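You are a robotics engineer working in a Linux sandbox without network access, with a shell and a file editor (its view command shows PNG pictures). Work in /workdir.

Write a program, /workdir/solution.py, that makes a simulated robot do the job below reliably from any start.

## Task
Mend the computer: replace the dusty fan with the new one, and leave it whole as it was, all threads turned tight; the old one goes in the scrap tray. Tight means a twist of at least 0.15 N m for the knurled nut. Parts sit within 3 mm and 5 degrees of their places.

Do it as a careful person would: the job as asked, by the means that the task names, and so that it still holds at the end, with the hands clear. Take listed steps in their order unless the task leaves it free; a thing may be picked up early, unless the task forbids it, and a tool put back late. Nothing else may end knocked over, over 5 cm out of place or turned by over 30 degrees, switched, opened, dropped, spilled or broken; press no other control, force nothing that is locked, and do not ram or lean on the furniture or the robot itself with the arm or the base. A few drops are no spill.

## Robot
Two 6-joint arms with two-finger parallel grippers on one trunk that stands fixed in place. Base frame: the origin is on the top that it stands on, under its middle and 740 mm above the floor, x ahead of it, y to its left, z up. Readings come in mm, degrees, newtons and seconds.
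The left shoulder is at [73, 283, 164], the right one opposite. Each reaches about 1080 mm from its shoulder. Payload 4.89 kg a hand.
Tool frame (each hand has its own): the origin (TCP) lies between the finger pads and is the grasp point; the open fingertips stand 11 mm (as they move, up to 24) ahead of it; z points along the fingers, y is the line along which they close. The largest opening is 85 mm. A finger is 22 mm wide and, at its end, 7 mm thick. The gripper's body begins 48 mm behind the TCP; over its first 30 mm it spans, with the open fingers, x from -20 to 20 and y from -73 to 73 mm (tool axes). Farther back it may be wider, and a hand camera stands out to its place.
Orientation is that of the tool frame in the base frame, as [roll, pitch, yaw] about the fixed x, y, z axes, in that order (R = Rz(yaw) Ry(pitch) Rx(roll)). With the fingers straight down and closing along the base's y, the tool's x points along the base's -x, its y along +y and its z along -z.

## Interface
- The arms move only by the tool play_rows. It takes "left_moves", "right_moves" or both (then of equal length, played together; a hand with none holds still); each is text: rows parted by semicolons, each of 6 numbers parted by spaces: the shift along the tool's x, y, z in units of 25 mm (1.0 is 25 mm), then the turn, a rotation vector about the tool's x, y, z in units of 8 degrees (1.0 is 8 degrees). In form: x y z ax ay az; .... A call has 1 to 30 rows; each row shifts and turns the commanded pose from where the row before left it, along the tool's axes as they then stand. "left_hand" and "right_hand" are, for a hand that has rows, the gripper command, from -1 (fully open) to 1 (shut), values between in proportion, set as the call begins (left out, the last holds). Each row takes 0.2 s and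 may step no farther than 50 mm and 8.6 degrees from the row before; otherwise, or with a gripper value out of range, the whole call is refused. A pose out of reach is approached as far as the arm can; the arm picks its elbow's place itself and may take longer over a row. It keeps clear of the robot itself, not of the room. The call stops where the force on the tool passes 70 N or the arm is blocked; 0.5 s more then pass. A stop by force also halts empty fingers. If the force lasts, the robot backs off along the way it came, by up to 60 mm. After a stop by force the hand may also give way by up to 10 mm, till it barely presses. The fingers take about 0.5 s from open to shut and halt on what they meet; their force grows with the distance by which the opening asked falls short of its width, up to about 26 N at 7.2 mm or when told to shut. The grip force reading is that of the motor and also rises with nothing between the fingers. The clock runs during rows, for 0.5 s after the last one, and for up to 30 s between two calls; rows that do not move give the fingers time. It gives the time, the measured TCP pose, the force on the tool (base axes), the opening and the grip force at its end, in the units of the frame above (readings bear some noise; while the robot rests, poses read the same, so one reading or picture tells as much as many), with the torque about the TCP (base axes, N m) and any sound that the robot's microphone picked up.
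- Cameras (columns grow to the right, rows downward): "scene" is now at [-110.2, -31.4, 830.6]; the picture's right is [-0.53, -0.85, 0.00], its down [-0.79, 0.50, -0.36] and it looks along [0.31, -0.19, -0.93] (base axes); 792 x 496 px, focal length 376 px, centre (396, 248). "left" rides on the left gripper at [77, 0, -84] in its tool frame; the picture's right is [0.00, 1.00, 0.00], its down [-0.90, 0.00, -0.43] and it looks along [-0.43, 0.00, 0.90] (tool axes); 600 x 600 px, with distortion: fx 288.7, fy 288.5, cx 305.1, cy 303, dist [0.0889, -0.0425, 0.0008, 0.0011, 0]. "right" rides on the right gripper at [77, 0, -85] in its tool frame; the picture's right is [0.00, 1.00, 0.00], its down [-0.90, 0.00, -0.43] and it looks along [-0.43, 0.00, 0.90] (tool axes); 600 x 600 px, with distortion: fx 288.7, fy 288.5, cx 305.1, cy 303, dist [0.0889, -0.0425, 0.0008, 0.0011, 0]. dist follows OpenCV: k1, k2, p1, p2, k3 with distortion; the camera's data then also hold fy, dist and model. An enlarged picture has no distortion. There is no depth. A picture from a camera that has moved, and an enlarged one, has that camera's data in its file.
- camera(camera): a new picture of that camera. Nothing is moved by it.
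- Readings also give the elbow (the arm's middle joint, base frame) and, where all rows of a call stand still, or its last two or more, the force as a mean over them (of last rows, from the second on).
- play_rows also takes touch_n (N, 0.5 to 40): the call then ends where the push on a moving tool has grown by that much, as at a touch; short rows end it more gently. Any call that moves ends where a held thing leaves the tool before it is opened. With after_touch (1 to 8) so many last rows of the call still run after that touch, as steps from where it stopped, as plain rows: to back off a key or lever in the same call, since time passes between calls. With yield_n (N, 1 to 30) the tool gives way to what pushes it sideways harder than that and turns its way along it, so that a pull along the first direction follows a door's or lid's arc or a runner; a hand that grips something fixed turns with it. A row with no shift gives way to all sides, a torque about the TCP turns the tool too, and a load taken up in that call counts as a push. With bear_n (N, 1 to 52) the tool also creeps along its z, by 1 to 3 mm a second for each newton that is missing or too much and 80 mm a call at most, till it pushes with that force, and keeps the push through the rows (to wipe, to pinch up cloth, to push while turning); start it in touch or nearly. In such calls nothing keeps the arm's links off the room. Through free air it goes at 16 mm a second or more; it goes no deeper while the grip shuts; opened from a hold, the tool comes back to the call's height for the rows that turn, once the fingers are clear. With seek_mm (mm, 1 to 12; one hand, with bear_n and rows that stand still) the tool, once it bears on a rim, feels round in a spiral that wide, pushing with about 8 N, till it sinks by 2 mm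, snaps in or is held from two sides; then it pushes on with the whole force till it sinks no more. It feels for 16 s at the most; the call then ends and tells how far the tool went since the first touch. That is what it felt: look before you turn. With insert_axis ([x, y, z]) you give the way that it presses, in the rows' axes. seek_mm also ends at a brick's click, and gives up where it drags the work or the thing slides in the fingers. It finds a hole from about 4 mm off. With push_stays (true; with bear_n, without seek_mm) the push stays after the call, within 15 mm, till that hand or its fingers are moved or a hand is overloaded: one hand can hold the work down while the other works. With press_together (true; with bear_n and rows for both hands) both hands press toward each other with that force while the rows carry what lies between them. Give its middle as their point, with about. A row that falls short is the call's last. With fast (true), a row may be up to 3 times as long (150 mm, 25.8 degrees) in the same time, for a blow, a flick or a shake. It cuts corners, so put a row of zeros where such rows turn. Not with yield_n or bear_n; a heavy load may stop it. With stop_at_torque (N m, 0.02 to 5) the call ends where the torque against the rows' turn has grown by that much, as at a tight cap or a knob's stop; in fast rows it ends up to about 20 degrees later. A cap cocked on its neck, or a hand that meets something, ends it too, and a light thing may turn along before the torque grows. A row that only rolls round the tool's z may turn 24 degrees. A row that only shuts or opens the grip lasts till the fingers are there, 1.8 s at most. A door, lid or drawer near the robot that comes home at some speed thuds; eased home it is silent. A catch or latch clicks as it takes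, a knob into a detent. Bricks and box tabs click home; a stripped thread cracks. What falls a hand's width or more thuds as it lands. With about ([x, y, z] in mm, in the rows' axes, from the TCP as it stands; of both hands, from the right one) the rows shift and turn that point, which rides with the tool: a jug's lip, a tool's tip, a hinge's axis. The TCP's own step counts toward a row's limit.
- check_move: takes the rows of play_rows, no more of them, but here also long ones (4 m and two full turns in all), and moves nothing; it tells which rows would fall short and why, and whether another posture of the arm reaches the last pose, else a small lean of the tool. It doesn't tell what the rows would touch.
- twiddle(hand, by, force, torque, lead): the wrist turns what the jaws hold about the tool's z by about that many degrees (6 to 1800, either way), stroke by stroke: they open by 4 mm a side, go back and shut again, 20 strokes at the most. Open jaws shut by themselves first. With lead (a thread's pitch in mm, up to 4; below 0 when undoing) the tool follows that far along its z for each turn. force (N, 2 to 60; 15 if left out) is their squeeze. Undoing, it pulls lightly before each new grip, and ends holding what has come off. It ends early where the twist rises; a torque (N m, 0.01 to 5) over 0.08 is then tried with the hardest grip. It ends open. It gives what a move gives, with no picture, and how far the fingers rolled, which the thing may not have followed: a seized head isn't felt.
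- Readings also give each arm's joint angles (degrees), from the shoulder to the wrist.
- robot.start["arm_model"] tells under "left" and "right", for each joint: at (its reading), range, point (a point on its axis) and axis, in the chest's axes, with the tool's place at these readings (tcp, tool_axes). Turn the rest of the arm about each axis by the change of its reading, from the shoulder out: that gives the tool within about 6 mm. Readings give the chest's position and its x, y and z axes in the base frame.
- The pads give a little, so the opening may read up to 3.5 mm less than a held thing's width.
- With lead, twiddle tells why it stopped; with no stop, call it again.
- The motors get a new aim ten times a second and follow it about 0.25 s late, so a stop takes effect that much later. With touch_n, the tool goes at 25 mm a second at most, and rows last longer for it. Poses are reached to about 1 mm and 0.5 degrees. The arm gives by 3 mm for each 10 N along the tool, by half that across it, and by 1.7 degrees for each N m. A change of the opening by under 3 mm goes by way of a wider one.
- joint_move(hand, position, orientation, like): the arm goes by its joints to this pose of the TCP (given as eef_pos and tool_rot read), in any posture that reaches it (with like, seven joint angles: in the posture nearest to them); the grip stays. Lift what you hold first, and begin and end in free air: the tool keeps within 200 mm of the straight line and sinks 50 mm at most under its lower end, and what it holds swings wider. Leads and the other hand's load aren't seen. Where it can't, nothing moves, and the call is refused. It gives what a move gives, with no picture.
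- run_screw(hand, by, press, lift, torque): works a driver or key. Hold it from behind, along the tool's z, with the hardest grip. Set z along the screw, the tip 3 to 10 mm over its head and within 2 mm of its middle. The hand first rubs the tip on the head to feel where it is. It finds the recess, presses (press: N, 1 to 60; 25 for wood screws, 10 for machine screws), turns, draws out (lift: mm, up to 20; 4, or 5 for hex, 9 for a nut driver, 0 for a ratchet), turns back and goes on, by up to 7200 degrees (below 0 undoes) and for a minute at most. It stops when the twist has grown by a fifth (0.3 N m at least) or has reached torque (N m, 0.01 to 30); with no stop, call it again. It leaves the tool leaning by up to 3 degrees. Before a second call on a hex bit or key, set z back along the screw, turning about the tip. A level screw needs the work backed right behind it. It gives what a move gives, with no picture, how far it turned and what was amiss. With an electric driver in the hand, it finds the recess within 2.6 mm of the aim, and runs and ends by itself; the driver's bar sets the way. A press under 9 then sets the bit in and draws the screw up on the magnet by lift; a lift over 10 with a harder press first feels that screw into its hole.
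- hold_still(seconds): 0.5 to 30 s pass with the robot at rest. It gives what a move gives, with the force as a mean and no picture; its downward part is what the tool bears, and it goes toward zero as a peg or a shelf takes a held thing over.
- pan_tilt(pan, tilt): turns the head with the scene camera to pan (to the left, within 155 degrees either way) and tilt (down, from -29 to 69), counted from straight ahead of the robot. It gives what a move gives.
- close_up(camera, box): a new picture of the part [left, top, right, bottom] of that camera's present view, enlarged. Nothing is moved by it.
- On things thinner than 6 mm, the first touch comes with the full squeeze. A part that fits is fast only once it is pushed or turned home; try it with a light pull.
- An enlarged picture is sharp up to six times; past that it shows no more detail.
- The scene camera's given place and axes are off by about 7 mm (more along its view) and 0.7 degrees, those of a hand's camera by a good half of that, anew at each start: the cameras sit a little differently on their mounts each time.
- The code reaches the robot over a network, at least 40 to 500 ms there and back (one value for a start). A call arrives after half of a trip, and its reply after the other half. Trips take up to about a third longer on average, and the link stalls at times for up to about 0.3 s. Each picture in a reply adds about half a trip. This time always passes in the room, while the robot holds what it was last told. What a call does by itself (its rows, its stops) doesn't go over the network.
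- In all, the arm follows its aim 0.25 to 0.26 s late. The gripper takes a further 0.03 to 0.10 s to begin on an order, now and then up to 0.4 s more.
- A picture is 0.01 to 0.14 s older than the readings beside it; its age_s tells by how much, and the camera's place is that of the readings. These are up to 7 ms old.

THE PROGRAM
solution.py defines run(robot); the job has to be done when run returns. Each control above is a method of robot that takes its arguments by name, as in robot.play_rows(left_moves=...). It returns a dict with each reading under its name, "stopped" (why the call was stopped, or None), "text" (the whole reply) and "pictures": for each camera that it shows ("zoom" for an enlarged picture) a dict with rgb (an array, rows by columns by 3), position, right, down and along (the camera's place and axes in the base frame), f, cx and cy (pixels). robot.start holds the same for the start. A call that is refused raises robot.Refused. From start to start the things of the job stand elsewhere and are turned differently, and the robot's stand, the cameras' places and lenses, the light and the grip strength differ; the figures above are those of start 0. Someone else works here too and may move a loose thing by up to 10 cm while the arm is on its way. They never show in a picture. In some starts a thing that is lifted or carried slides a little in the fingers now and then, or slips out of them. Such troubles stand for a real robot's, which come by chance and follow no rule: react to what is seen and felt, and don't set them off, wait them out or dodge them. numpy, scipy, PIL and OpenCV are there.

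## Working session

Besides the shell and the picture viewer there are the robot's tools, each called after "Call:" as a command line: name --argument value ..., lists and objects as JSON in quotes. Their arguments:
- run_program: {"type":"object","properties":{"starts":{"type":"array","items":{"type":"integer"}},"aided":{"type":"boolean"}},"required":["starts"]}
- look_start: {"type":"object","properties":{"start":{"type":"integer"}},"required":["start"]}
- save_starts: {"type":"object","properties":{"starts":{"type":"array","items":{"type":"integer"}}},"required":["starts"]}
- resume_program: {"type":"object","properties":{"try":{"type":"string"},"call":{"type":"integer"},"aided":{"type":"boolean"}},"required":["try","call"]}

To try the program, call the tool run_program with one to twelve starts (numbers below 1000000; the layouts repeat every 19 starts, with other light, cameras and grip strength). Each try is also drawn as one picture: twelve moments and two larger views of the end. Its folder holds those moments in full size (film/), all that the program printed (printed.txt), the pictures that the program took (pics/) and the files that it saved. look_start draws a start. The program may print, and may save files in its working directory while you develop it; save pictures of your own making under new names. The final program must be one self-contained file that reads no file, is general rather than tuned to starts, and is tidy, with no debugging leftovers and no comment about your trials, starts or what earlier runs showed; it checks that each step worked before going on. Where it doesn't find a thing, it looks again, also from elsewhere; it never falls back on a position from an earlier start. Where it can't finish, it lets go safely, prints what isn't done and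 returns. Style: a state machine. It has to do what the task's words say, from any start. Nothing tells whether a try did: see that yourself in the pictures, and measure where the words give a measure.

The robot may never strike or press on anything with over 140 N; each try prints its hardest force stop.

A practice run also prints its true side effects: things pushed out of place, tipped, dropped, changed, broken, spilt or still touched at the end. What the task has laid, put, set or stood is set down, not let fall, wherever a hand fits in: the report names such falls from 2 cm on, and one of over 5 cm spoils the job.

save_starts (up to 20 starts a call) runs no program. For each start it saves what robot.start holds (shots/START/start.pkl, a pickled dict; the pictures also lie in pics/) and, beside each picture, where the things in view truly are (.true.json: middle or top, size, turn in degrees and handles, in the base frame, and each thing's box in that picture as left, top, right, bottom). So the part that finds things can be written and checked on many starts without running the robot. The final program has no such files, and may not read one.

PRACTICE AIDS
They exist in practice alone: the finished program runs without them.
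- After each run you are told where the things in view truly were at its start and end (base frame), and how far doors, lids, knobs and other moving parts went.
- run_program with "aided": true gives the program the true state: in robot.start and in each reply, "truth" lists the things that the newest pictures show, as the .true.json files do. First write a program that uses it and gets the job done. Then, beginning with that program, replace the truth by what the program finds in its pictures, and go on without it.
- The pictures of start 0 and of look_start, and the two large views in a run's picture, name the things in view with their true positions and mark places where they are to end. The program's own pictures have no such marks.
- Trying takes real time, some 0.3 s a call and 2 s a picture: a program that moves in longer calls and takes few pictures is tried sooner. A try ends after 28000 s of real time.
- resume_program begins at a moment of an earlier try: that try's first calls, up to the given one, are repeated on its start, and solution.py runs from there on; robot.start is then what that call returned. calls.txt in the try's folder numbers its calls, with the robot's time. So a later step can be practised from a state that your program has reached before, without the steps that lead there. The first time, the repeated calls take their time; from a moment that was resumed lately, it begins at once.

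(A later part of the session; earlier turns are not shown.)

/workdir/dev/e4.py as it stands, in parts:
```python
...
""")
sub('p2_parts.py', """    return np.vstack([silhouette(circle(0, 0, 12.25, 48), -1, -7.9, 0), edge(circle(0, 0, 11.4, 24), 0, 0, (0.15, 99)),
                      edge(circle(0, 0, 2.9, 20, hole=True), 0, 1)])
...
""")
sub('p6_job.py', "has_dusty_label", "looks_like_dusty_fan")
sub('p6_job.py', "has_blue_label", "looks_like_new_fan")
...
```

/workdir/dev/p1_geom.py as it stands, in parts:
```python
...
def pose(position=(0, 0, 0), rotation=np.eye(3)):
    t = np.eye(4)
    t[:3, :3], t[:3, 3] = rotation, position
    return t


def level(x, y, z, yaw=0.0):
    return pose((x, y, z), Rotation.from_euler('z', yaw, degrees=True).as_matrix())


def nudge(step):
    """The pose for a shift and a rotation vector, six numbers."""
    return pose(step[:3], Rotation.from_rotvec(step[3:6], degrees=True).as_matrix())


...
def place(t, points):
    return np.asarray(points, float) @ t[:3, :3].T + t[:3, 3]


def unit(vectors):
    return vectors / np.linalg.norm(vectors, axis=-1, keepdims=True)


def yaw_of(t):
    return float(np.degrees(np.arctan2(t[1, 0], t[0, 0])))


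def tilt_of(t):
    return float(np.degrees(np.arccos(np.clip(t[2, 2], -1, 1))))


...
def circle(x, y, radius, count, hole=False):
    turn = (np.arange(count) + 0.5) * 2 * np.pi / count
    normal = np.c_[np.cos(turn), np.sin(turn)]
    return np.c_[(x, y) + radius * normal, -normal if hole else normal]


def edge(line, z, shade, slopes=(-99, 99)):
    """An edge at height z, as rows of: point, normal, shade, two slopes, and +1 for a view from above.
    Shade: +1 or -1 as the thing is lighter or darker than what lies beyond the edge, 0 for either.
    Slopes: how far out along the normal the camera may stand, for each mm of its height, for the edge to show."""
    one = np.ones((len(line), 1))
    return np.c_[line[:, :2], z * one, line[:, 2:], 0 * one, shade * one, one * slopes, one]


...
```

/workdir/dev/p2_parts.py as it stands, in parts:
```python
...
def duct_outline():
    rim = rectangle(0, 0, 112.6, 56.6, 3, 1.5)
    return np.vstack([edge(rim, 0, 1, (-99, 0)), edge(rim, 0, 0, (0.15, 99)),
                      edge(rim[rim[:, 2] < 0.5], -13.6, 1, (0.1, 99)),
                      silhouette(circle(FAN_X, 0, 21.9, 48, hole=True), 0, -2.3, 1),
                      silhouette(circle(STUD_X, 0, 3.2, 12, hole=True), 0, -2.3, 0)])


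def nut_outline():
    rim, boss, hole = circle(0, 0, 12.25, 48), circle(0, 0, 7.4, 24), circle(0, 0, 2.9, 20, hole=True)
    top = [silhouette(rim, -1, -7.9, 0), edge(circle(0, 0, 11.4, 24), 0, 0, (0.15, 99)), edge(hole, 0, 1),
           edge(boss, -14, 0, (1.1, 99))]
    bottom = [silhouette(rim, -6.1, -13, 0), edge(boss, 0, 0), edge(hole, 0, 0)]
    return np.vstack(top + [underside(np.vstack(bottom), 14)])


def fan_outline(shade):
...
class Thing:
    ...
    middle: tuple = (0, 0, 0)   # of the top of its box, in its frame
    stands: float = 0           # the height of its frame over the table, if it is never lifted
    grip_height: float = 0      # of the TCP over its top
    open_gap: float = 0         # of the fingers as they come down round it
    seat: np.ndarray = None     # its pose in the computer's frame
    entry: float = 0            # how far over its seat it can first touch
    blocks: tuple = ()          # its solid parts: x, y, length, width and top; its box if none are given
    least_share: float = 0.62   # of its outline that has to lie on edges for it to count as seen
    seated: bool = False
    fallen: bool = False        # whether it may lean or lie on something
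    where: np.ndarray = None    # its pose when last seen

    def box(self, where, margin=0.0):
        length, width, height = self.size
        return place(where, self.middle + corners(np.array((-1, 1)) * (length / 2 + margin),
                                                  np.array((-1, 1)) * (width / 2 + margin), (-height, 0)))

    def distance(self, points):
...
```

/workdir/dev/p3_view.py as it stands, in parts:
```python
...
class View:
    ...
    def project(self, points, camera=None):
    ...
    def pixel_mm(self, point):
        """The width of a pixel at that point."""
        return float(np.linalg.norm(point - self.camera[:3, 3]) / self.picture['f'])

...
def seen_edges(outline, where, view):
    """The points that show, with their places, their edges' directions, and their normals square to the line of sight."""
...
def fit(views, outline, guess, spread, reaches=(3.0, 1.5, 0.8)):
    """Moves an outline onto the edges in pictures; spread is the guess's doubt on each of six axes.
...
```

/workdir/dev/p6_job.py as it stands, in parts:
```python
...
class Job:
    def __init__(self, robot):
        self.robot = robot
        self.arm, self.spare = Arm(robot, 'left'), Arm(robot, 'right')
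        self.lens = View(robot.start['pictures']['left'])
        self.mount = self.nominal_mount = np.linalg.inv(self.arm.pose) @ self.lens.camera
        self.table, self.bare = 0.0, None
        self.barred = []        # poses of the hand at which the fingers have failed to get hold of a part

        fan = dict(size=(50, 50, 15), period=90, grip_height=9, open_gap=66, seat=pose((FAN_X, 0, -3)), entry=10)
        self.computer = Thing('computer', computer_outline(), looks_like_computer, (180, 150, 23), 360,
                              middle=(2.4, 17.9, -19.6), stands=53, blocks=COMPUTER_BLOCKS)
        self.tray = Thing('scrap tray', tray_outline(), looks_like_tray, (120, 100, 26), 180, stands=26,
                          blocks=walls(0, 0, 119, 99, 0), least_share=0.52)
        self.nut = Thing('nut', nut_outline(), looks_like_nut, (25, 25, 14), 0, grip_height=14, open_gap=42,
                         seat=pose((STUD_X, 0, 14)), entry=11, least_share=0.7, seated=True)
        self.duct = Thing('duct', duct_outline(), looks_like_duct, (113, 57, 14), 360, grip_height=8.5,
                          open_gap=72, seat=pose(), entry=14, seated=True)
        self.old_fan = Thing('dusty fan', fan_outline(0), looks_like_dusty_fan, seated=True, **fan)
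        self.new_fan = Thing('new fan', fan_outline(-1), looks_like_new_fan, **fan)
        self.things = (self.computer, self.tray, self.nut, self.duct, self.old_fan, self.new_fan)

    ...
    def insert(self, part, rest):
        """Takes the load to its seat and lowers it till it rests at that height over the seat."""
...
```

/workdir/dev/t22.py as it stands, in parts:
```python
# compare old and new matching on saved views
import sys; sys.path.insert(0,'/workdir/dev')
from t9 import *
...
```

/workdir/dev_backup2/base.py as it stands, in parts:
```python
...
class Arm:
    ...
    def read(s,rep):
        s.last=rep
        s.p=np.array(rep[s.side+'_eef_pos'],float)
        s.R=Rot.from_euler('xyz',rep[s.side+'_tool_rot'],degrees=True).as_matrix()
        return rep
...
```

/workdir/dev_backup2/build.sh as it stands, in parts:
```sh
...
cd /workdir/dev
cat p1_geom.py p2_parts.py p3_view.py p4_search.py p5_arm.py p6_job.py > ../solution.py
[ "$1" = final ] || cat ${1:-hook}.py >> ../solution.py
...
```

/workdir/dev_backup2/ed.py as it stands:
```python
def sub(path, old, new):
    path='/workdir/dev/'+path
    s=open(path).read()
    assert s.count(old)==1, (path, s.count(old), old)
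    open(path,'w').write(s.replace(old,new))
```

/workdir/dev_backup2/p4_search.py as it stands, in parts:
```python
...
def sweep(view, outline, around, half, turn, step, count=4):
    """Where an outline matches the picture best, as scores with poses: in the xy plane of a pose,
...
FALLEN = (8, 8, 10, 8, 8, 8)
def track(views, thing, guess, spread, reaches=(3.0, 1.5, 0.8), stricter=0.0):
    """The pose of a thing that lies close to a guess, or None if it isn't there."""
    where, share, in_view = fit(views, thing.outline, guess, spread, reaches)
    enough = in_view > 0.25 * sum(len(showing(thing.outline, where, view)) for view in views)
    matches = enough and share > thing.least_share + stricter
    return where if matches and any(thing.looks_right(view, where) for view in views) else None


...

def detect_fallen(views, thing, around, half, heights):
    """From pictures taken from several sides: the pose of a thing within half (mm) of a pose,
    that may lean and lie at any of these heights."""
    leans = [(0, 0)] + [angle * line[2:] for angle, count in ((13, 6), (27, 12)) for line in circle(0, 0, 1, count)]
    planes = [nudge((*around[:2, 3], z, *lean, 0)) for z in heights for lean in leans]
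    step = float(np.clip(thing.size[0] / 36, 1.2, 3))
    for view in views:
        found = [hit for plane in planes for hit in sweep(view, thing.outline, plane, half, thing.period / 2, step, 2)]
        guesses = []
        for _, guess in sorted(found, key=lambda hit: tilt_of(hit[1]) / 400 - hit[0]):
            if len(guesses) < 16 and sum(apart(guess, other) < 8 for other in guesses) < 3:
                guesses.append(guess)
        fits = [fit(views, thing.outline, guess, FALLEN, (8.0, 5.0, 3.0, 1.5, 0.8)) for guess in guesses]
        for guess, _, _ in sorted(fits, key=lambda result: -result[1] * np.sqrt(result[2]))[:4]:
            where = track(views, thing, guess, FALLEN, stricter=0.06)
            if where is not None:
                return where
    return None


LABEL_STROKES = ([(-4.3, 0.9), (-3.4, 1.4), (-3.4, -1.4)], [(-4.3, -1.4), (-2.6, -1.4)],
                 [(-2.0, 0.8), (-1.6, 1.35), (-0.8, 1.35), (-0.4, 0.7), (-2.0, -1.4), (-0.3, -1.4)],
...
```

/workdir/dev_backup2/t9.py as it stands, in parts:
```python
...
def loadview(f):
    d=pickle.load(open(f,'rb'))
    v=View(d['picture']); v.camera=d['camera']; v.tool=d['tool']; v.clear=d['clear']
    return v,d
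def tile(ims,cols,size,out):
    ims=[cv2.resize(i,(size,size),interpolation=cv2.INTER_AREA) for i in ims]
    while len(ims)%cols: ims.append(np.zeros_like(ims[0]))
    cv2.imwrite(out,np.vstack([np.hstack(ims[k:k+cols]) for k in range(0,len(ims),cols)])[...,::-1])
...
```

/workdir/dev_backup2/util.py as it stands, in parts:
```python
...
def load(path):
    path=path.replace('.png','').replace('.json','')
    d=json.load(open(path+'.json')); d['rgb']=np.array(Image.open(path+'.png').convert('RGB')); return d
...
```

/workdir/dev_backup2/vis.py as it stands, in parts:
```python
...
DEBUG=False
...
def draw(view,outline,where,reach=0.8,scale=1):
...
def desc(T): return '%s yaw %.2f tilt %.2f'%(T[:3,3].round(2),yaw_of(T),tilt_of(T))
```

```bash
cd /workdir; python3 - <<'E'
import glob,re,pickle,collections
g=collections.OrderedDict()
for f in sorted(glob.glob('runs/*/fallen_*')):
    m=re.match(r'runs/(.*)/fallen_(\d{3})(\d?)_(.*).pkl',f)
    g.setdefault((m[1],m[2],m[4]),[]).append(f)
N = {'nut': 'knurled nut', 'duct': 'air duct', 'dusty_fan': 'dusty fan', 'new_fan': 'fan'}
seen=set()
for k,fs in g.items():
    d=pickle.load(open(fs[0],'rb')); t=d['truth'].get(N[k[2]])
    key=(k[0],k[2],tuple(round(x) for x in t['centre']) if t else None)
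    if key in seen or len(fs)<3: continue
    seen.add(key)
    print(*k,len(fs),t and (t['centre'],t['yaw'],t['tilt']),d['where'][:2,3].round())
print(t)
E
```

```text
025_start100 088 nut 3 ([194.0, 95.0, 28.0], 154.0, 0) [175. 102.]
025_start100 173 duct 3 ([182.0, 120.0, 45.0], -101.0, 28) [195. 107.]
025_start100 201 duct 3 ([184.0, 120.0, 45.0], -101.0, 27) [197. 112.]
025_start100 224 duct 3 ([187.0, 119.0, 45.0], -101.0, 26) [187. 119.]
025_start100 271 dusty_fan 3 ([149.0, 67.0, 50.0], -99.0, 36) [148.  73.]
025_start100 320 new_fan 3 ([201.0, -32.0, 18.0], 69.0, 0) [204. -43.]
025_start100 347 new_fan 3 ([199.0, -32.0, 18.0], 69.0, 0) [195. -17.]
025_start101 108 nut 3 ([195.0, 50.0, 65.0], 85.0, 0) [222.  54.]
025_start101 185 nut 3 ([194.0, 50.0, 65.0], 85.0, 0) [194.  50.]
025_start101 227 nut 3 ([194.0, 51.0, 65.0], 84.0, 0) [194.  51.]
025_start102 091 nut 3 ([246.0, 92.0, 28.0], 159.0, 0) [223. 104.]
025_start102 115 nut 3 ([246.0, 93.0, 28.0], 167.0, 0) [246.  92.]
025_start102 173 duct 3 ([230.0, 121.0, 45.0], -101.0, 29) [245. 106.]
025_start102 202 duct 3 ([381.0, 34.0, 13.0], -95.0, 11) [405.  19.]
025_start102 247 dusty_fan 3 ([206.0, 33.0, 35.0], -91.0, 60) [196.  12.]
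025_start102 306 dusty_fan 3 ([206.0, 34.0, 35.0], -91.0, 56) [209. 100.]
025_start102 360 dusty_fan 3 ([206.0, 32.0, 35.0], -91.0, 58) [197. 163.]
025_start103 122 duct 3 ([251.0, 107.0, 34.0], -89.0, 13) [275.  97.]
025_start103 136 duct 3 ([247.0, 104.0, 34.0], -91.0, 13) [249. 107.]
025_start103 152 duct 3 ([242.0, 102.0, 34.0], -92.0, 13) [245. 104.]
025_start103 166 duct 3 ([238.0, 100.0, 34.0], -94.0, 13) [241. 103.]
025_start103 181 duct 3 ([237.0, 100.0, 34.0], -94.0, 13) [236. 101.]
025_start103 195 duct 3 ([234.0, 98.0, 34.0], -96.0, 13) [236. 100.]
025_start103 211 duct 3 ([230.0, 97.0, 34.0], -98.0, 13) [232.  99.]
025_start112 134 dusty_fan 3 ([195.0, 61.0, 43.0], -91.0, 0) [195.  33.]
025_start112 193 new_fan 3 ([161.0, 42.0, 49.0], -39.0, 22) [183.  40.]
025_start112 275 duct 3 ([299.0, -7.0, 30.0], -103.0, 28) [262.   0.]
025_start112 303 duct 3 ([300.0, -2.0, 29.0], -103.0, 28) [266.   5.]
025_start112 357 nut 3 ([412.0, 32.0, 7.0], 141.0, 0) [413.  31.]
025_start112 390 nut 3 ([251.0, 6.0, 28.0], 41.0, 180) [252.   9.]
025_start117 121 duct 3 ([195.0, 33.0, 46.0], -91.0, 0) [195.  32.]
025_start117 168 dusty_fan 3 ([197.0, 46.0, 50.0], -91.0, 19) [193.   1.]
025_start117 191 dusty_fan 3 ([187.0, -123.0, 18.0], -141.0, 0) [189. -97.]
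025_start117 217 dusty_fan 3 ([190.0, -124.0, 18.0], -145.0, 0) [ 190. -122.]
025_start117 233 dusty_fan 3 ([233.0, -173.0, 18.0], -146.0, 0) [ 191. -124.]
025_start117 287 new_fan 3 ([168.0, -88.0, 18.0], 0.0, 0) [171. -68.]
025_start117 386 nut 3 ([308.0, 11.0, 23.0], 66.0, 90) [265.   9.]
026_start100 102 nut 3 ([144.0, 101.0, 65.0], 143.0, 0) [174. 101.]
026_start100 214 nut 3 ([202.0, 111.0, 31.0], -176.0, 34) [230. 100.]
026_start100 285 duct 3 ([178.0, 118.0, 45.0], -102.0, 29) [193. 104.]
026_start100 309 duct 3 ([182.0, 117.0, 45.0], -98.0, 29) [193. 109.]
026_start100 357 dusty_fan 3 ([162.0, 67.0, 47.0], -91.0, 45) [146.  73.]
026_start100 468 new_fan 3 ([197.0, -17.0, 18.0], 85.0, 0) [192.  -2.]
026_start101 039 nut 3 ([196.0, 50.0, 60.0], -90.0, 0) [196.  50.]
026_start101 085 nut 3 ([196.0, 50.0, 61.0], -151.0, 0) [196.  50.]
026_start102 097 nut 3 ([194.0, 102.0, 65.0], 152.0, 0) [223. 103.]
026_start102 122 nut 3 ([236.0, 114.0, 35.0], -64.0, 123) [280. 103.]
026_start103 112 duct 3 ([262.0, 101.0, 35.0], -91.0, 6) [289.  90.]
026_start103 127 duct 3 ([261.0, 101.0, 35.0], -91.0, 6) [261. 101.]
026_start103 164 duct 3 ([258.0, 101.0, 35.0], -91.0, 6) [261. 101.]
026_start103 220 duct 3 ([255.0, 100.0, 35.0], -92.0, 7) [258. 100.]
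026_start112 138 dusty_fan 3 ([195.0, 61.0, 43.0], -91.0, 0) [195.  46.]
026_start112 188 new_fan 3 ([92.0, -19.0, 8.0], 176.0, 0) [161.   5.]
026_start112 252 duct 3 ([299.0, -22.0, 29.0], -105.0, 26) [271.  -4.]
026_start112 278 duct 3 ([277.0, -10.0, 38.0], -103.0, 15) [254.   2.]
026_start112 333 nut 3 ([413.0, 31.0, 7.0], 141.0, 0) [413.  31.]
026_start117 107 duct 3 ([195.0, 33.0, 46.0], -91.0, 0) [195.  32.]
026_start117 153 dusty_fan 3 ([192.0, 45.0, 51.0], -107.0, 17) [194.   3.]
026_start117 203 new_fan 3 ([162.0, -120.0, 18.0], 112.0, 0) [ 164. -102.]
026_start117 298 nut 3 ([322.0, 14.0, 17.0], 38.0, 180) [266.  10.]
026_start117 335 nut 3 ([194.0, 0.0, 60.0], 39.0, 180) [195.   1.]
026_start117 389 nut 3 ([194.0, 1.0, 60.0], 39.0, 180) [226.   3.]
026_start117 470 nut 3 ([195.0, 0.0, 60.0], 39.0, 180) [194.   1.]
027_start123 103 nut 3 ([462.0, 129.0, 7.0], 156.0, 0) [420. 123.]
027_start123 188 new_fan 3 ([245.0, -58.0, 18.0], 163.0, 0) [244. -32.]
027_start125 102 nut 3 ([379.0, 120.0, 9.0], -179.0, 21) [393. 127.]
027_start126 171 duct 3 ([173.0, 134.0, 47.0], -86.0, 33) [233. 116.]
027_start129 109 duct 3 ([334.0, -33.0, 17.0], -89.0, 0) [353. -40.]
{'name': 'air duct', 'centre': [334.0, -33.0, 17.0], 'size': [113.0, 57.0, 14.0], 'yaw': -89.0, 'tilt': 0, 'foot_top_z': [10.0, 24.0]}
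```

```bash
cd /workdir/dev; cat > e5.py <<'E'
from ed import sub
s=open('p4_search.py').read()
a=s.index('def detect_fallen'); b=s.index('LABEL_STROKES')
new='''def facing(view, point):
    """A frame at that point whose z points at the camera."""
    z = unit(view.camera[:3, 3] - point)
    y = unit(np.cross(z, view.camera[:3, 0]))
    return pose(point, np.column_stack([np.cross(y, z), y, z]))


def attitudes(thing):
    """Poses of a thing round its middle that turn each side of it that may lie uppermost toward z."""
    for polar in range(0, thing.rolls + 1, 18):
        count = max(1, round(thing.period * np.sin(np.radians(polar)) / 22))
        for azimuth in np.arange(count) * thing.period / count:
            yield nudge((0, 0, 0, 0, polar, 0)) @ level(0, 0, thing.size[2] / 2, azimuth)


def flattened(outline, screen, attitude, view):
    """An outline as the camera sees it, drawn on a screen that faces the camera."""
    points, at, _, normal = seen_edges(outline, screen @ attitude, view)
    at, distance = place(np.linalg.inv(screen), at), np.linalg.norm(view.camera[:3, 3] - screen[:3, 3])
    line = np.c_[at[:, :2] * distance / (distance - at[:, 2:]), unit(normal @ screen[:3, :2])]
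    return edge(line, 0, points[:, 6:7])


def guesses_anyhow(view, thing, around, half):
    """The likeliest poses of a thing that may lie any way up, within half (mm) of a pose and 35 mm of its height."""
    step, hits = float(np.clip(thing.size[0] / 36, 1.2, 3)), []
    for nearer in (-25, 0, 25):
        screen = facing(view, around[:3, 3]) @ pose((0, 0, nearer))
        for attitude in attitudes(thing):
            flat = flattened(thing.outline, screen, attitude, view)
            for score, hit in sweep(view, flat[::len(flat) // 90 + 1], screen, half, 180, step, 2):
                spin = level(0, 0, 0, yaw_of(np.linalg.inv(screen) @ hit))
                hits.append((score * len(flat) ** 0.25, facing(view, hit[:3, 3]) @ spin @ attitude))
    return [guess for _, guess in sorted(hits, key=lambda hit: -hit[0])]


def detect_fallen(views, thing, around, half):
    """From pictures taken from several sides: the pose of a thing that may lie any way up."""
    fits = []
    for view in views:
        guesses = []
        for guess in guesses_anyhow(view, thing, around, half):
            alike = sum(np.linalg.norm(np.subtract(*view.project([guess[:3, 3], other[:3, 3]]))) * view.pixel_mm(guess[:3, 3]) < 12 for other in guesses)
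            if len(guesses) < 16 and alike < 5:
                guesses.append(guess)
        singles = [fit([view], thing.outline, guess, FALLEN, (5.0, 3.0, 1.5)) for guess in guesses]
        for guess, _, _ in sorted(singles, key=lambda result: -result[1] * result[2] ** 0.25)[:6]:
            fits.append(fit(views, thing.outline, guess, FALLEN, (8.0, 5.0, 3.0, 1.5, 0.8)))
        fits.sort(key=lambda result: -result[1] * result[2] ** 0.25)
        if DEBUG: print('      ', [(round(f[1], 2), f[2], round(tilt_of(f[0])), f[0][:3, 3].round().tolist()) for f in fits[:4]])
        if fits and fits[0][1] > 0.85:
            break
    for guess, _, _ in fits[:4]:
        where = track(views, thing, guess, FALLEN)
        if where is not None:
            return where
    return None


'''
open('p4_search.py','w').write(s[:a]+new+s[b:])
sub('p2_parts.py',"    seated: bool = False\n","    rolls: int = 180            # how far it may turn over as it falls\n    seated: bool = False\n")
sub('p6_job.py',"open_gap=72, seat=pose(), entry=14, seated=True)","open_gap=72, seat=pose(), entry=14, rolls=72, seated=True)")
E
python3 e5.py
cat > t23.py <<'E'
import sys; sys.path.insert(0,'/workdir/dev')
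from t9 import *
import re,collections,time
cv2.setNumThreads(1)
np.set_printoptions(suppress=True,precision=1,linewidth=200)
N = {'nut': 'knurled nut', 'duct': 'air duct', 'dusty_fan': 'dusty fan', 'new_fan': 'fan'}
T={'nut':Thing('nut', nut_outline(), looks_like_nut, (25, 25, 14), 0, least_share=0.7),
   'duct':Thing('duct', duct_outline(), looks_like_duct, (113, 57, 14), 360, rolls=72),
   'dusty_fan':Thing('dusty fan', fan_outline(0), looks_like_dusty_fan,(50,50,15),90),
   'new_fan':Thing('new fan', fan_outline(-1), looks_like_new_fan,(50,50,15),90)}
def cases(pat='runs/*/fallen_*'):
    g=collections.OrderedDict()
    for f in sorted(glob.glob(pat)):
        m=re.match(r'runs/(.*)/fallen_(\d{3})(\d?)_(.*).pkl',f)
        g.setdefault((m[1],m[2],m[4]),[]).append(f)
    seen=set()
    for k,fs in g.items():
        d=pickle.load(open(fs[0],'rb')); t=d['truth'].get(N[k[2]])
        key=(k[0],k[2],tuple(round(x/10) for x in t['centre']) if t else None)
        if key in seen or len(fs)<3: continue
        seen.add(key); yield k,fs,t
if __name__=='__main__':
    part,n=int(sys.argv[1]),int(sys.argv[2]); sel=sys.argv[3] if len(sys.argv)>3 else ''
    vis.DEBUG=bool(os.environ.get('D'))
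    for k,fs,t in [c for c in cases() if re.search(sel,' '.join(c[0]))][part::n]:
        vs=[loadview(f) for f in fs]; around=level(*vs[0][1]['where'][:2,3],35); t0=time.time()
        w=detect_fallen([v for v,_ in vs],T[k[2]],around,80)
        if w is None: print(*k,'NONE',t['centre'],t['tilt'],'%.0fs'%(time.time()-t0),flush=True); continue
        c=place(w,(0,0,-T[k[2]].size[2]/2)); sh=fit([v for v,_ in vs],T[k[2]].outline,w,FALLEN,(0.8,))[1]
        ok=np.linalg.norm(c-t['centre'])<3 and abs(tilt_of(w)-t['tilt'])<4
        print(*k,'ok ' if ok else 'BAD',c-t['centre'],'tilt %.0f/%d share %.2f'%(tilt_of(w),t['tilt'],sh),'%.0fs'%(time.time()-t0),flush=True)
E
sed -i 's/^import sys; sys.path/import os, sys; sys.path/' t23.py
cd /workdir; export OMP_NUM_THREADS=1 OPENBLAS_NUM_THREADS=1; (timeout 560 python3 dev/t23.py 0 2 > /tmp/a0.txt 2>&1 & timeout 560 python3 dev/t23.py 1 2 > /tmp/a1.txt 2>&1; wait); sort /tmp/a0.txt /tmp/a1.txt
```

```text
025_start100 088 nut ok  [0.1 0.  0.9] tilt 2/0 share 0.91 6s
025_start100 173 duct ok  [-0.3  0.5  0.7] tilt 29/28 share 0.91 20s
025_start100 224 duct ok  [-0.2 -0.2  0.1] tilt 27/26 share 0.78 56s
025_start100 271 dusty_fan NONE [149.0, 67.0, 50.0] 36 51s
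025_start100 320 new_fan ok  [-0.4 -0.4 -0.7] tilt 0/0 share 0.97 17s
025_start101 108 nut ok  [-0.2  0.1  0.7] tilt 1/0 share 0.96 5s
025_start101 185 nut ok  [0.4 0.3 0.8] tilt 1/0 share 0.96 5s
025_start102 091 nut ok  [-0.6  0.3  0.7] tilt 1/0 share 0.94 5s
025_start102 173 duct ok  [-0.3 -0.5  0.8] tilt 30/29 share 0.92 17s
025_start102 202 duct ok  [ 0.3 -0.3  0.8] tilt 10/11 share 0.92 17s
025_start102 247 dusty_fan NONE [206.0, 33.0, 35.0] 60 17s
025_start103 122 duct ok  [-0.5 -0.2  0.9] tilt 13/13 share 0.89 16s
025_start103 136 duct ok  [-0.4  0.6  1.1] tilt 13/13 share 0.88 18s
025_start103 152 duct ok  [0.6 0.4 1.2] tilt 13/13 share 0.87 18s
025_start103 195 duct ok  [-0.3  0.4  0.9] tilt 13/13 share 0.86 17s
025_start112 134 dusty_fan ok  [ 0.2 -0.1 -0.2] tilt 0/0 share 0.97 16s
025_start112 193 new_fan ok  [-0.2  0.1  0.7] tilt 22/22 share 0.79 49s
025_start112 275 duct ok  [-0.6  0.2 -0. ] tilt 29/28 share 0.94 18s
025_start112 303 duct ok  [-0.5 -0.6  1.1] tilt 28/28 share 0.95 18s
025_start112 357 nut ok  [ 0.5 -0.5  0.3] tilt 0/0 share 0.86 6s
025_start112 390 nut ok  [-0.1  0.1  0.4] tilt 179/180 share 0.90 11s
025_start117 121 duct ok  [0.3 0.1 0.4] tilt 0/0 share 0.93 17s
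025_start117 168 dusty_fan ok  [-0.1  0.1  0.3] tilt 19/19 share 0.94 15s
025_start117 191 dusty_fan BAD [ 1.6 -0.2 -3.2] tilt 9/0 share 0.79 33s
025_start117 233 dusty_fan NONE [233.0, -173.0, 18.0] 0 17s
025_start117 287 new_fan ok  [-0.2 -0.5 -0.2] tilt 0/0 share 0.84 48s
025_start117 386 nut NONE [308.0, 11.0, 23.0] 90 16s
026_start100 102 nut ok  [0.6 0.  0.3] tilt 1/0 share 0.96 5s
026_start100 214 nut ok  [-0.1 -0.3 -0.3] tilt 32/34 share 0.83 6s
026_start100 285 duct ok  [0.2 0.3 1. ] tilt 30/29 share 0.85 19s
026_start100 357 dusty_fan NONE [162.0, 67.0, 47.0] 45 50s
026_start100 468 new_fan ok  [-0.4  0.4 -0.6] tilt 1/0 share 0.91 17s
026_start101 039 nut ok  [ 0.2 -0.1  0. ] tilt 0/0 share 0.92 10s
026_start102 097 nut ok  [ 0.4  0.7 -0.9] tilt 1/0 share 0.89 6s
026_start102 122 nut ok  [ 0.7  0.1 -0.5] tilt 125/123 share 0.81 16s
026_start103 112 duct ok  [-0.6  0.7 -0.3] tilt 6/6 share 0.94 16s
026_start112 138 dusty_fan ok  [ 0.1 -0.2 -0.5] tilt 0/0 share 0.95 16s
026_start112 188 new_fan ok  [ 0.1 -0.4 -0.3] tilt 0/0 share 0.88 17s
026_start112 252 duct ok  [0.3 0.3 0.2] tilt 27/26 share 0.89 18s
026_start112 278 duct ok  [ 0.1 -0.1  0.2] tilt 14/15 share 0.88 18s
026_start112 333 nut ok  [0.2 0.1 0.5] tilt 1/0 share 0.89 6s
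026_start117 107 duct ok  [0.2 0.6 0.6] tilt 0/0 share 0.92 17s
026_start117 153 dusty_fan ok  [ 0.2  0.1 -0. ] tilt 17/17 share 0.91 18s
026_start117 203 new_fan ok  [ 0.5  0.1 -0.3] tilt 1/0 share 0.95 17s
026_start117 298 nut ok  [ 0.6 -0.  -0.3] tilt 178/180 share 0.87 6s
026_start117 335 nut ok  [0.  0.2 0.3] tilt 179/180 share 0.97 6s
026_start117 470 nut ok  [-0.4  0.2  0.2] tilt 179/180 share 0.96 5s
027_start123 103 nut ok  [-0.2  0.3  0.2] tilt 1/0 share 0.79 14s
027_start123 188 new_fan ok  [ 0.3  0.1 -0.9] tilt 0/0 share 0.90 16s
027_start125 102 nut ok  [-0.1  0.1  0.5] tilt 21/21 share 0.88 5s
027_start126 171 duct ok  [-0.3 -0.4 -0.6] tilt 33/33 share 0.93 19s
027_start129 109 duct ok  [-0.5 -0.   0.8] tilt 0/0 share 0.95 16s
```

```bash
cd /workdir; grep -n "^def " dev/p4_search.py; export OMP_NUM_THREADS=1 OPENBLAS_NUM_THREADS=1; cat > dev/t24.py <<'E'
import os, sys; sys.path.insert(0,'/workdir/dev')
from t23 import *
ims=[]
for k,fs,t in cases():
    if re.search(sys.argv[1],' '.join(k)):
        for f in fs:
            v,d=loadview(f); im=v.picture['rgb'].copy(); im[v.clear==0]//=2
            u=v.project(np.array(t['centre'])); cv2.circle(im,tuple(u.round().astype(int).tolist()),3,(255,0,0),-1)
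            ims.append(im)
tile(ims,int(sys.argv[2]) if len(sys.argv)>2 else 6,330,'/tmp/m.png')
E
python3 dev/t24.py '025_start100 271|025_start102 247|025_start117 (191|233|386)|026_start100 357'
```

```text
3:def edge_fields(view, frame, half, step):
17:def sweep(view, outline, around, half, turn, step, count=4):
59:def track(views, thing, guess, spread, reaches=(3.0, 1.5, 0.8), stricter=0.0):
67:def detect(view, thing, around, half, spread, turn=180.0):
78:def facing(view, point):
85:def attitudes(thing):
93:def flattened(outline, screen, attitude, view):
101:def guesses_anyhow(view, thing, around, half):
114:def detect_fallen(views, thing, around, half):
142:def read_label(view, where):
156:def solve_mount(sightings, mount, where):
```

View /tmp/m.png

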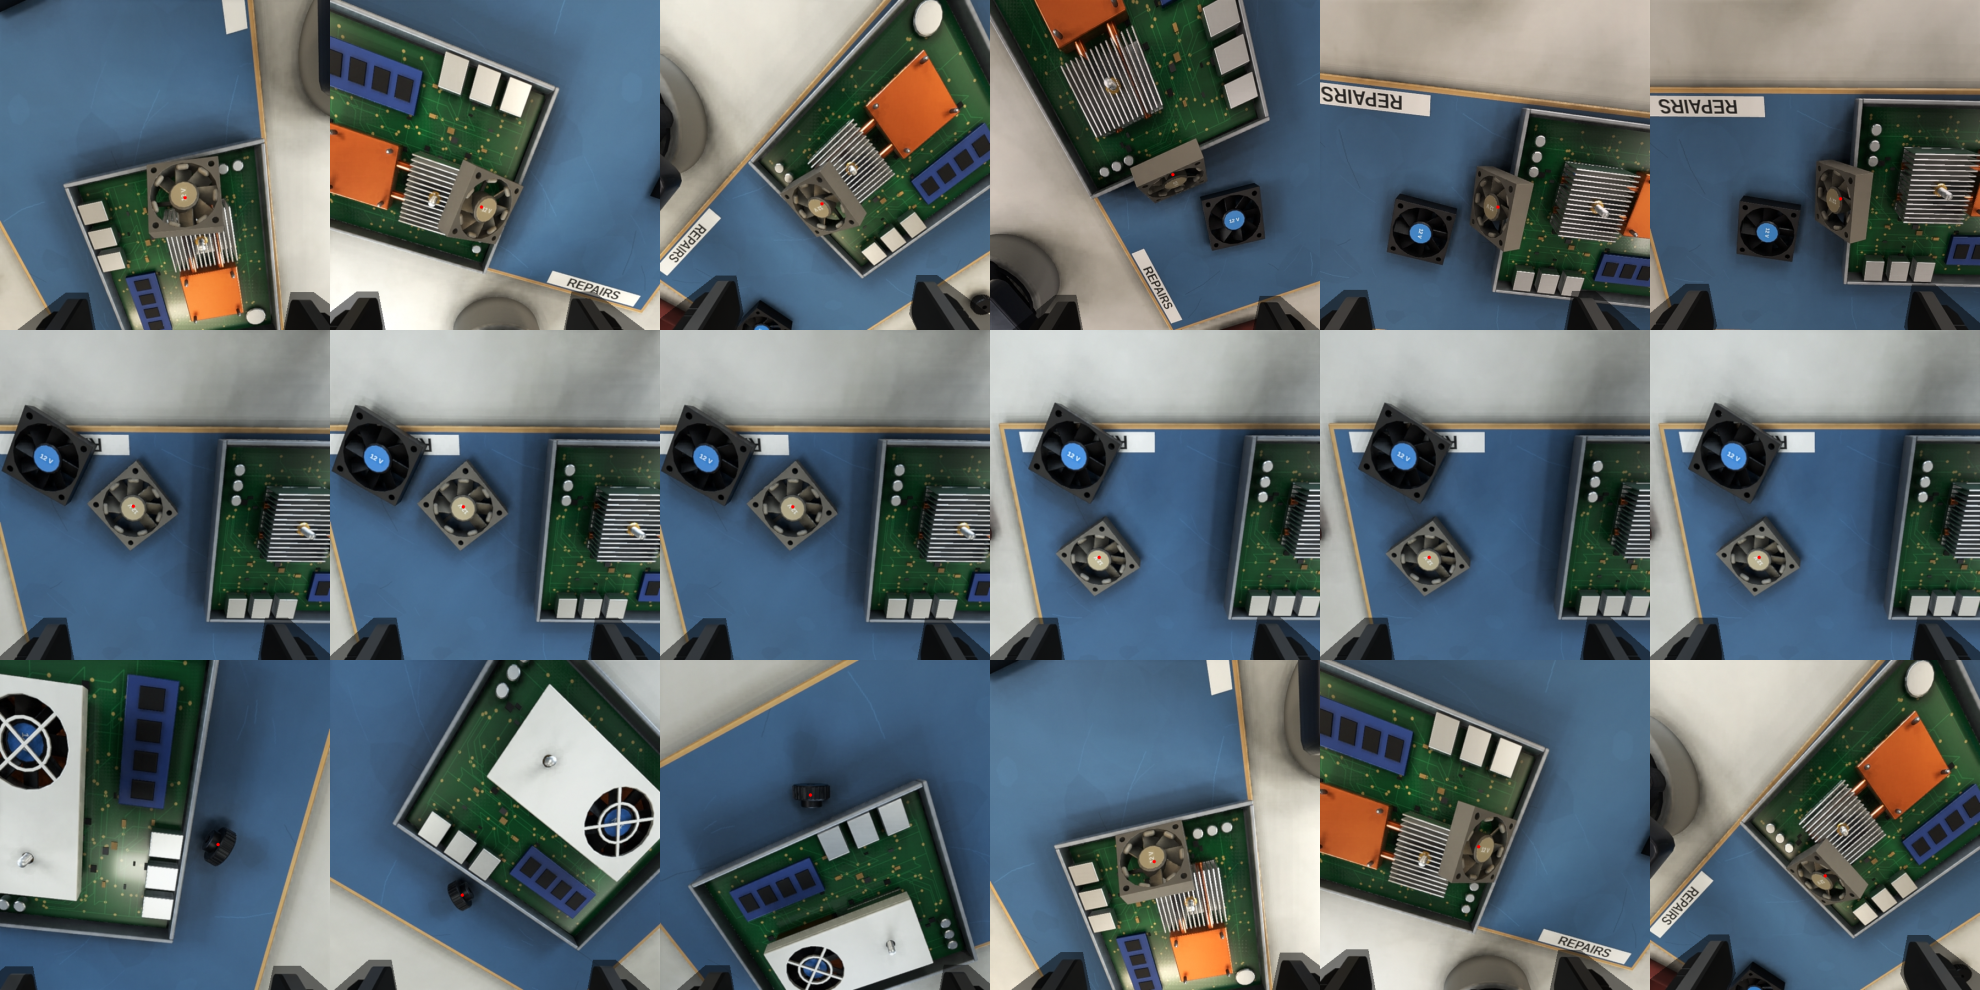

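```bash
cd /workdir; export OMP_NUM_THREADS=1 OPENBLAS_NUM_THREADS=1; S='025_start100 271|025_start102 247|025_start117 (191|233|386)|026_start100 357'; (D=1 timeout 560 python3 dev/t23.py 0 2 "$S" > /tmp/a0.txt 2>&1 & D=1 timeout 560 python3 dev/t23.py 1 2 "$S" > /tmp/a1.txt 2>&1; wait); cat /tmp/a0.txt /tmp/a1.txt
cat > dev/t25.py <<'E'
import os, sys; sys.path.insert(0,'/workdir/dev')
from t23 import *
ims=[]
for k,fs,t in cases():
    if re.search(sys.argv[1],' '.join(k)):
        vs=[loadview(f)[0] for f in fs]; th=T[k[2]]; best=[]
        for az in range(0,360,20):
            for sp in (0,90) if k[2]!='nut' else (0,):
                R=Rotation.from_rotvec(t['tilt']*np.array([np.cos(np.radians(az)),np.sin(np.radians(az)),0]),degrees=True).as_matrix()
                g=pose(t['centre'],R)@level(0,0,th.size[2]/2,t['yaw']+sp/2)
                best.append(fit(vs,th.outline,g,FALLEN,(5,3,1.5,.8)))
        w,sh,n=max(best,key=lambda r:r[1]); print(k,desc(w),sh,n,[fit([v],th.outline,w,np.full(6,1e-3),(.8,))[1:] for v in vs])
        for v in vs:
            im=draw(v,th.outline,w,scale=3); u=(v.project(w[:3,3])*3).astype(int); r=int(3*0.9*th.size[0]/v.pixel_mm(w[:3,3]))
            im=np.pad(im,((r,r),(r,r),(0,0))); ims.append(im[u[1]:u[1]+2*r,u[0]:u[0]+2*r])
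tile(ims,6,330,'/tmp/m.png')
E
python3 dev/t25.py '025_start100 271|025_start102 247|025_start117 (191|386)|026_start100 357|026_start102 122'
```

```text
       [(np.float64(0.39), 341, 79, [181.0, 140.0, 58.0]), (np.float64(0.36), 411, 76, [182.0, 131.0, 57.0]), (np.float64(0.33), 442, 70, [238.0, 146.0, 25.0]), (np.float64(0.3), 439, 110, [224.0, 144.0, 20.0])]
       [(np.float64(0.43), 486, 63, [110.0, 104.0, 72.0]), (np.float64(0.41), 442, 63, [110.0, 97.0, 72.0]), (np.float64(0.38), 494, 63, [111.0, 88.0, 75.0]), (np.float64(0.38), 391, 64, [110.0, 104.0, 72.0])]
       [(np.float64(0.43), 486, 63, [110.0, 104.0, 72.0]), (np.float64(0.41), 442, 63, [110.0, 97.0, 72.0]), (np.float64(0.38), 494, 63, [111.0, 88.0, 75.0]), (np.float64(0.38), 391, 64, [110.0, 104.0, 72.0])]
025_start100 271 dusty_fan NONE [149.0, 67.0, 50.0] 36 50s
       [(np.float64(0.79), 480, 9, [187.0, -123.0, 22.0]), (np.float64(0.78), 480, 8, [188.0, -123.0, 22.0]), (np.float64(1.0), 60, 90, [144.0, -9.0, -58.0]), (np.float64(0.44), 488, 84, [126.0, 13.0, -44.0])]
       [(np.float64(0.97), 599, 0, [151.0, -183.0, 24.0]), (np.float64(0.79), 480, 9, [187.0, -123.0, 22.0]), (np.float64(0.79), 480, 9, [187.0, -123.0, 22.0]), (np.float64(0.79), 480, 9, [187.0, -123.0, 22.0])]
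025_start117 191 dusty_fan BAD [ 1.6 -0.2 -3.2] tilt 9/0 share 0.79 30s
       [(np.float64(0.5), 225, 80, [285.0, 66.0, 23.0]), (np.float64(0.48), 228, 63, [270.0, -57.0, 34.0]), (np.float64(0.47), 230, 101, [271.0, 64.0, 20.0]), (np.float64(0.45), 226, 82, [284.0, 78.0, 35.0])]
       [(np.float64(0.54), 167, 116, [260.0, 95.0, 44.0]), (np.float64(0.5), 225, 80, [285.0, 66.0, 23.0]), (np.float64(0.57), 128, 56, [260.0, 112.0, 42.0]), (np.float64(0.48), 228, 63, [270.0, -57.0, 34.0])]
       [(np.float64(0.55), 252, 118, [237.0, 51.0, 48.0]), (np.float64(0.54), 167, 116, [260.0, 95.0, 44.0]), (np.float64(0.5), 225, 80, [285.0, 66.0, 23.0]), (np.float64(0.57), 128, 56, [260.0, 112.0, 42.0])]
025_start117 386 nut NONE [308.0, 11.0, 23.0] 90 17s
       [(np.float64(0.98), 540, 0, [240.0, -27.0, 25.0]), (np.float64(0.98), 540, 0, [240.0, -27.0, 25.0]), (np.float64(0.98), 540, 0, [240.0, -27.0, 25.0]), (np.float64(0.98), 540, 0, [240.0, -27.0, 25.0])]
025_start102 247 dusty_fan NONE [206.0, 33.0, 35.0] 60 16s
       [(np.float64(0.96), 480, 1, [151.0, -183.0, 25.0]), (np.float64(0.82), 480, 7, [151.0, -184.0, 21.0]), (np.float64(0.53), 480, 17, [242.0, -177.0, 4.0]), (np.float64(0.53), 480, 17, [242.0, -177.0, 5.0])]
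025_start117 233 dusty_fan NONE [233.0, -173.0, 18.0] 0 18s
       [(np.float64(0.41), 520, 17, [161.0, 64.0, 49.0]), (np.float64(0.4), 338, 112, [219.0, 146.0, 26.0]), (np.float64(0.26), 463, 89, [159.0, 41.0, 35.0]), (np.float64(0.26), 458, 89, [149.0, 41.0, 29.0])]
       [(np.float64(0.43), 503, 63, [107.0, 103.0, 70.0]), (np.float64(0.41), 520, 17, [161.0, 64.0, 49.0]), (np.float64(0.41), 463, 63, [109.0, 107.0, 74.0]), (np.float64(0.41), 464, 117, [123.0, 112.0, 70.0])]
       [(np.float64(0.43), 503, 63, [107.0, 103.0, 70.0]), (np.float64(0.41), 520, 17, [161.0, 64.0, 49.0]), (np.float64(0.41), 463, 63, [109.0, 107.0, 74.0]), (np.float64(0.41), 464, 117, [123.0, 112.0, 70.0])]
026_start100 357 dusty_fan NONE [162.0, 67.0, 47.0] 45 48s
('025_start100', '271', 'dusty_fan') [149.1  63.   56.1] yaw -99.77 tilt 36.79 0.8857142857142857 560 [(np.float64(0.9111111111111111), 180), (np.float64(0.8888888888888888), 180), (np.float64(0.86), 200)]
('025_start102', '247', 'dusty_fan') [205.8  26.3  39.3] yaw -90.94 tilt 59.92 0.9028776978417267 556 [(np.float64(0.8717948717948718), 156), (np.float64(0.925), 200), (np.float64(0.92), 200)]
('025_start117', '191', 'dusty_fan') [ 187.7 -122.7   21.6] yaw -141.27 tilt 7.57 0.7666666666666667 480 [(np.float64(0.83125), 160), (np.float64(0.71875), 160), (np.float64(0.7375), 160)]
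('025_start117', '386', 'nut') [313.6   8.   23.4] yaw 66.47 tilt 91.28 0.7276595744680852 235 [(np.float64(0.7073170731707317), 82), (np.float64(0.7439024390243902), 82), (np.float64(0.7323943661971831), 71)]
('026_start100', '357', 'dusty_fan') [162.   61.8  52.9] yaw -91.26 tilt 45.39 0.8928571428571429 560 [(np.float64(0.9388888888888889), 180), (np.float64(0.9166666666666666), 180), (np.float64(0.83), 200)]
('026_start102', '122', 'nut') [230.9 114.3  30.4] yaw -96.04 tilt 125.19 0.8333333333333334 276 [(np.float64(0.9130434782608695), 92), (np.float64(0.8804347826086957), 92), (np.float64(0.7282608695652174), 92)]
```

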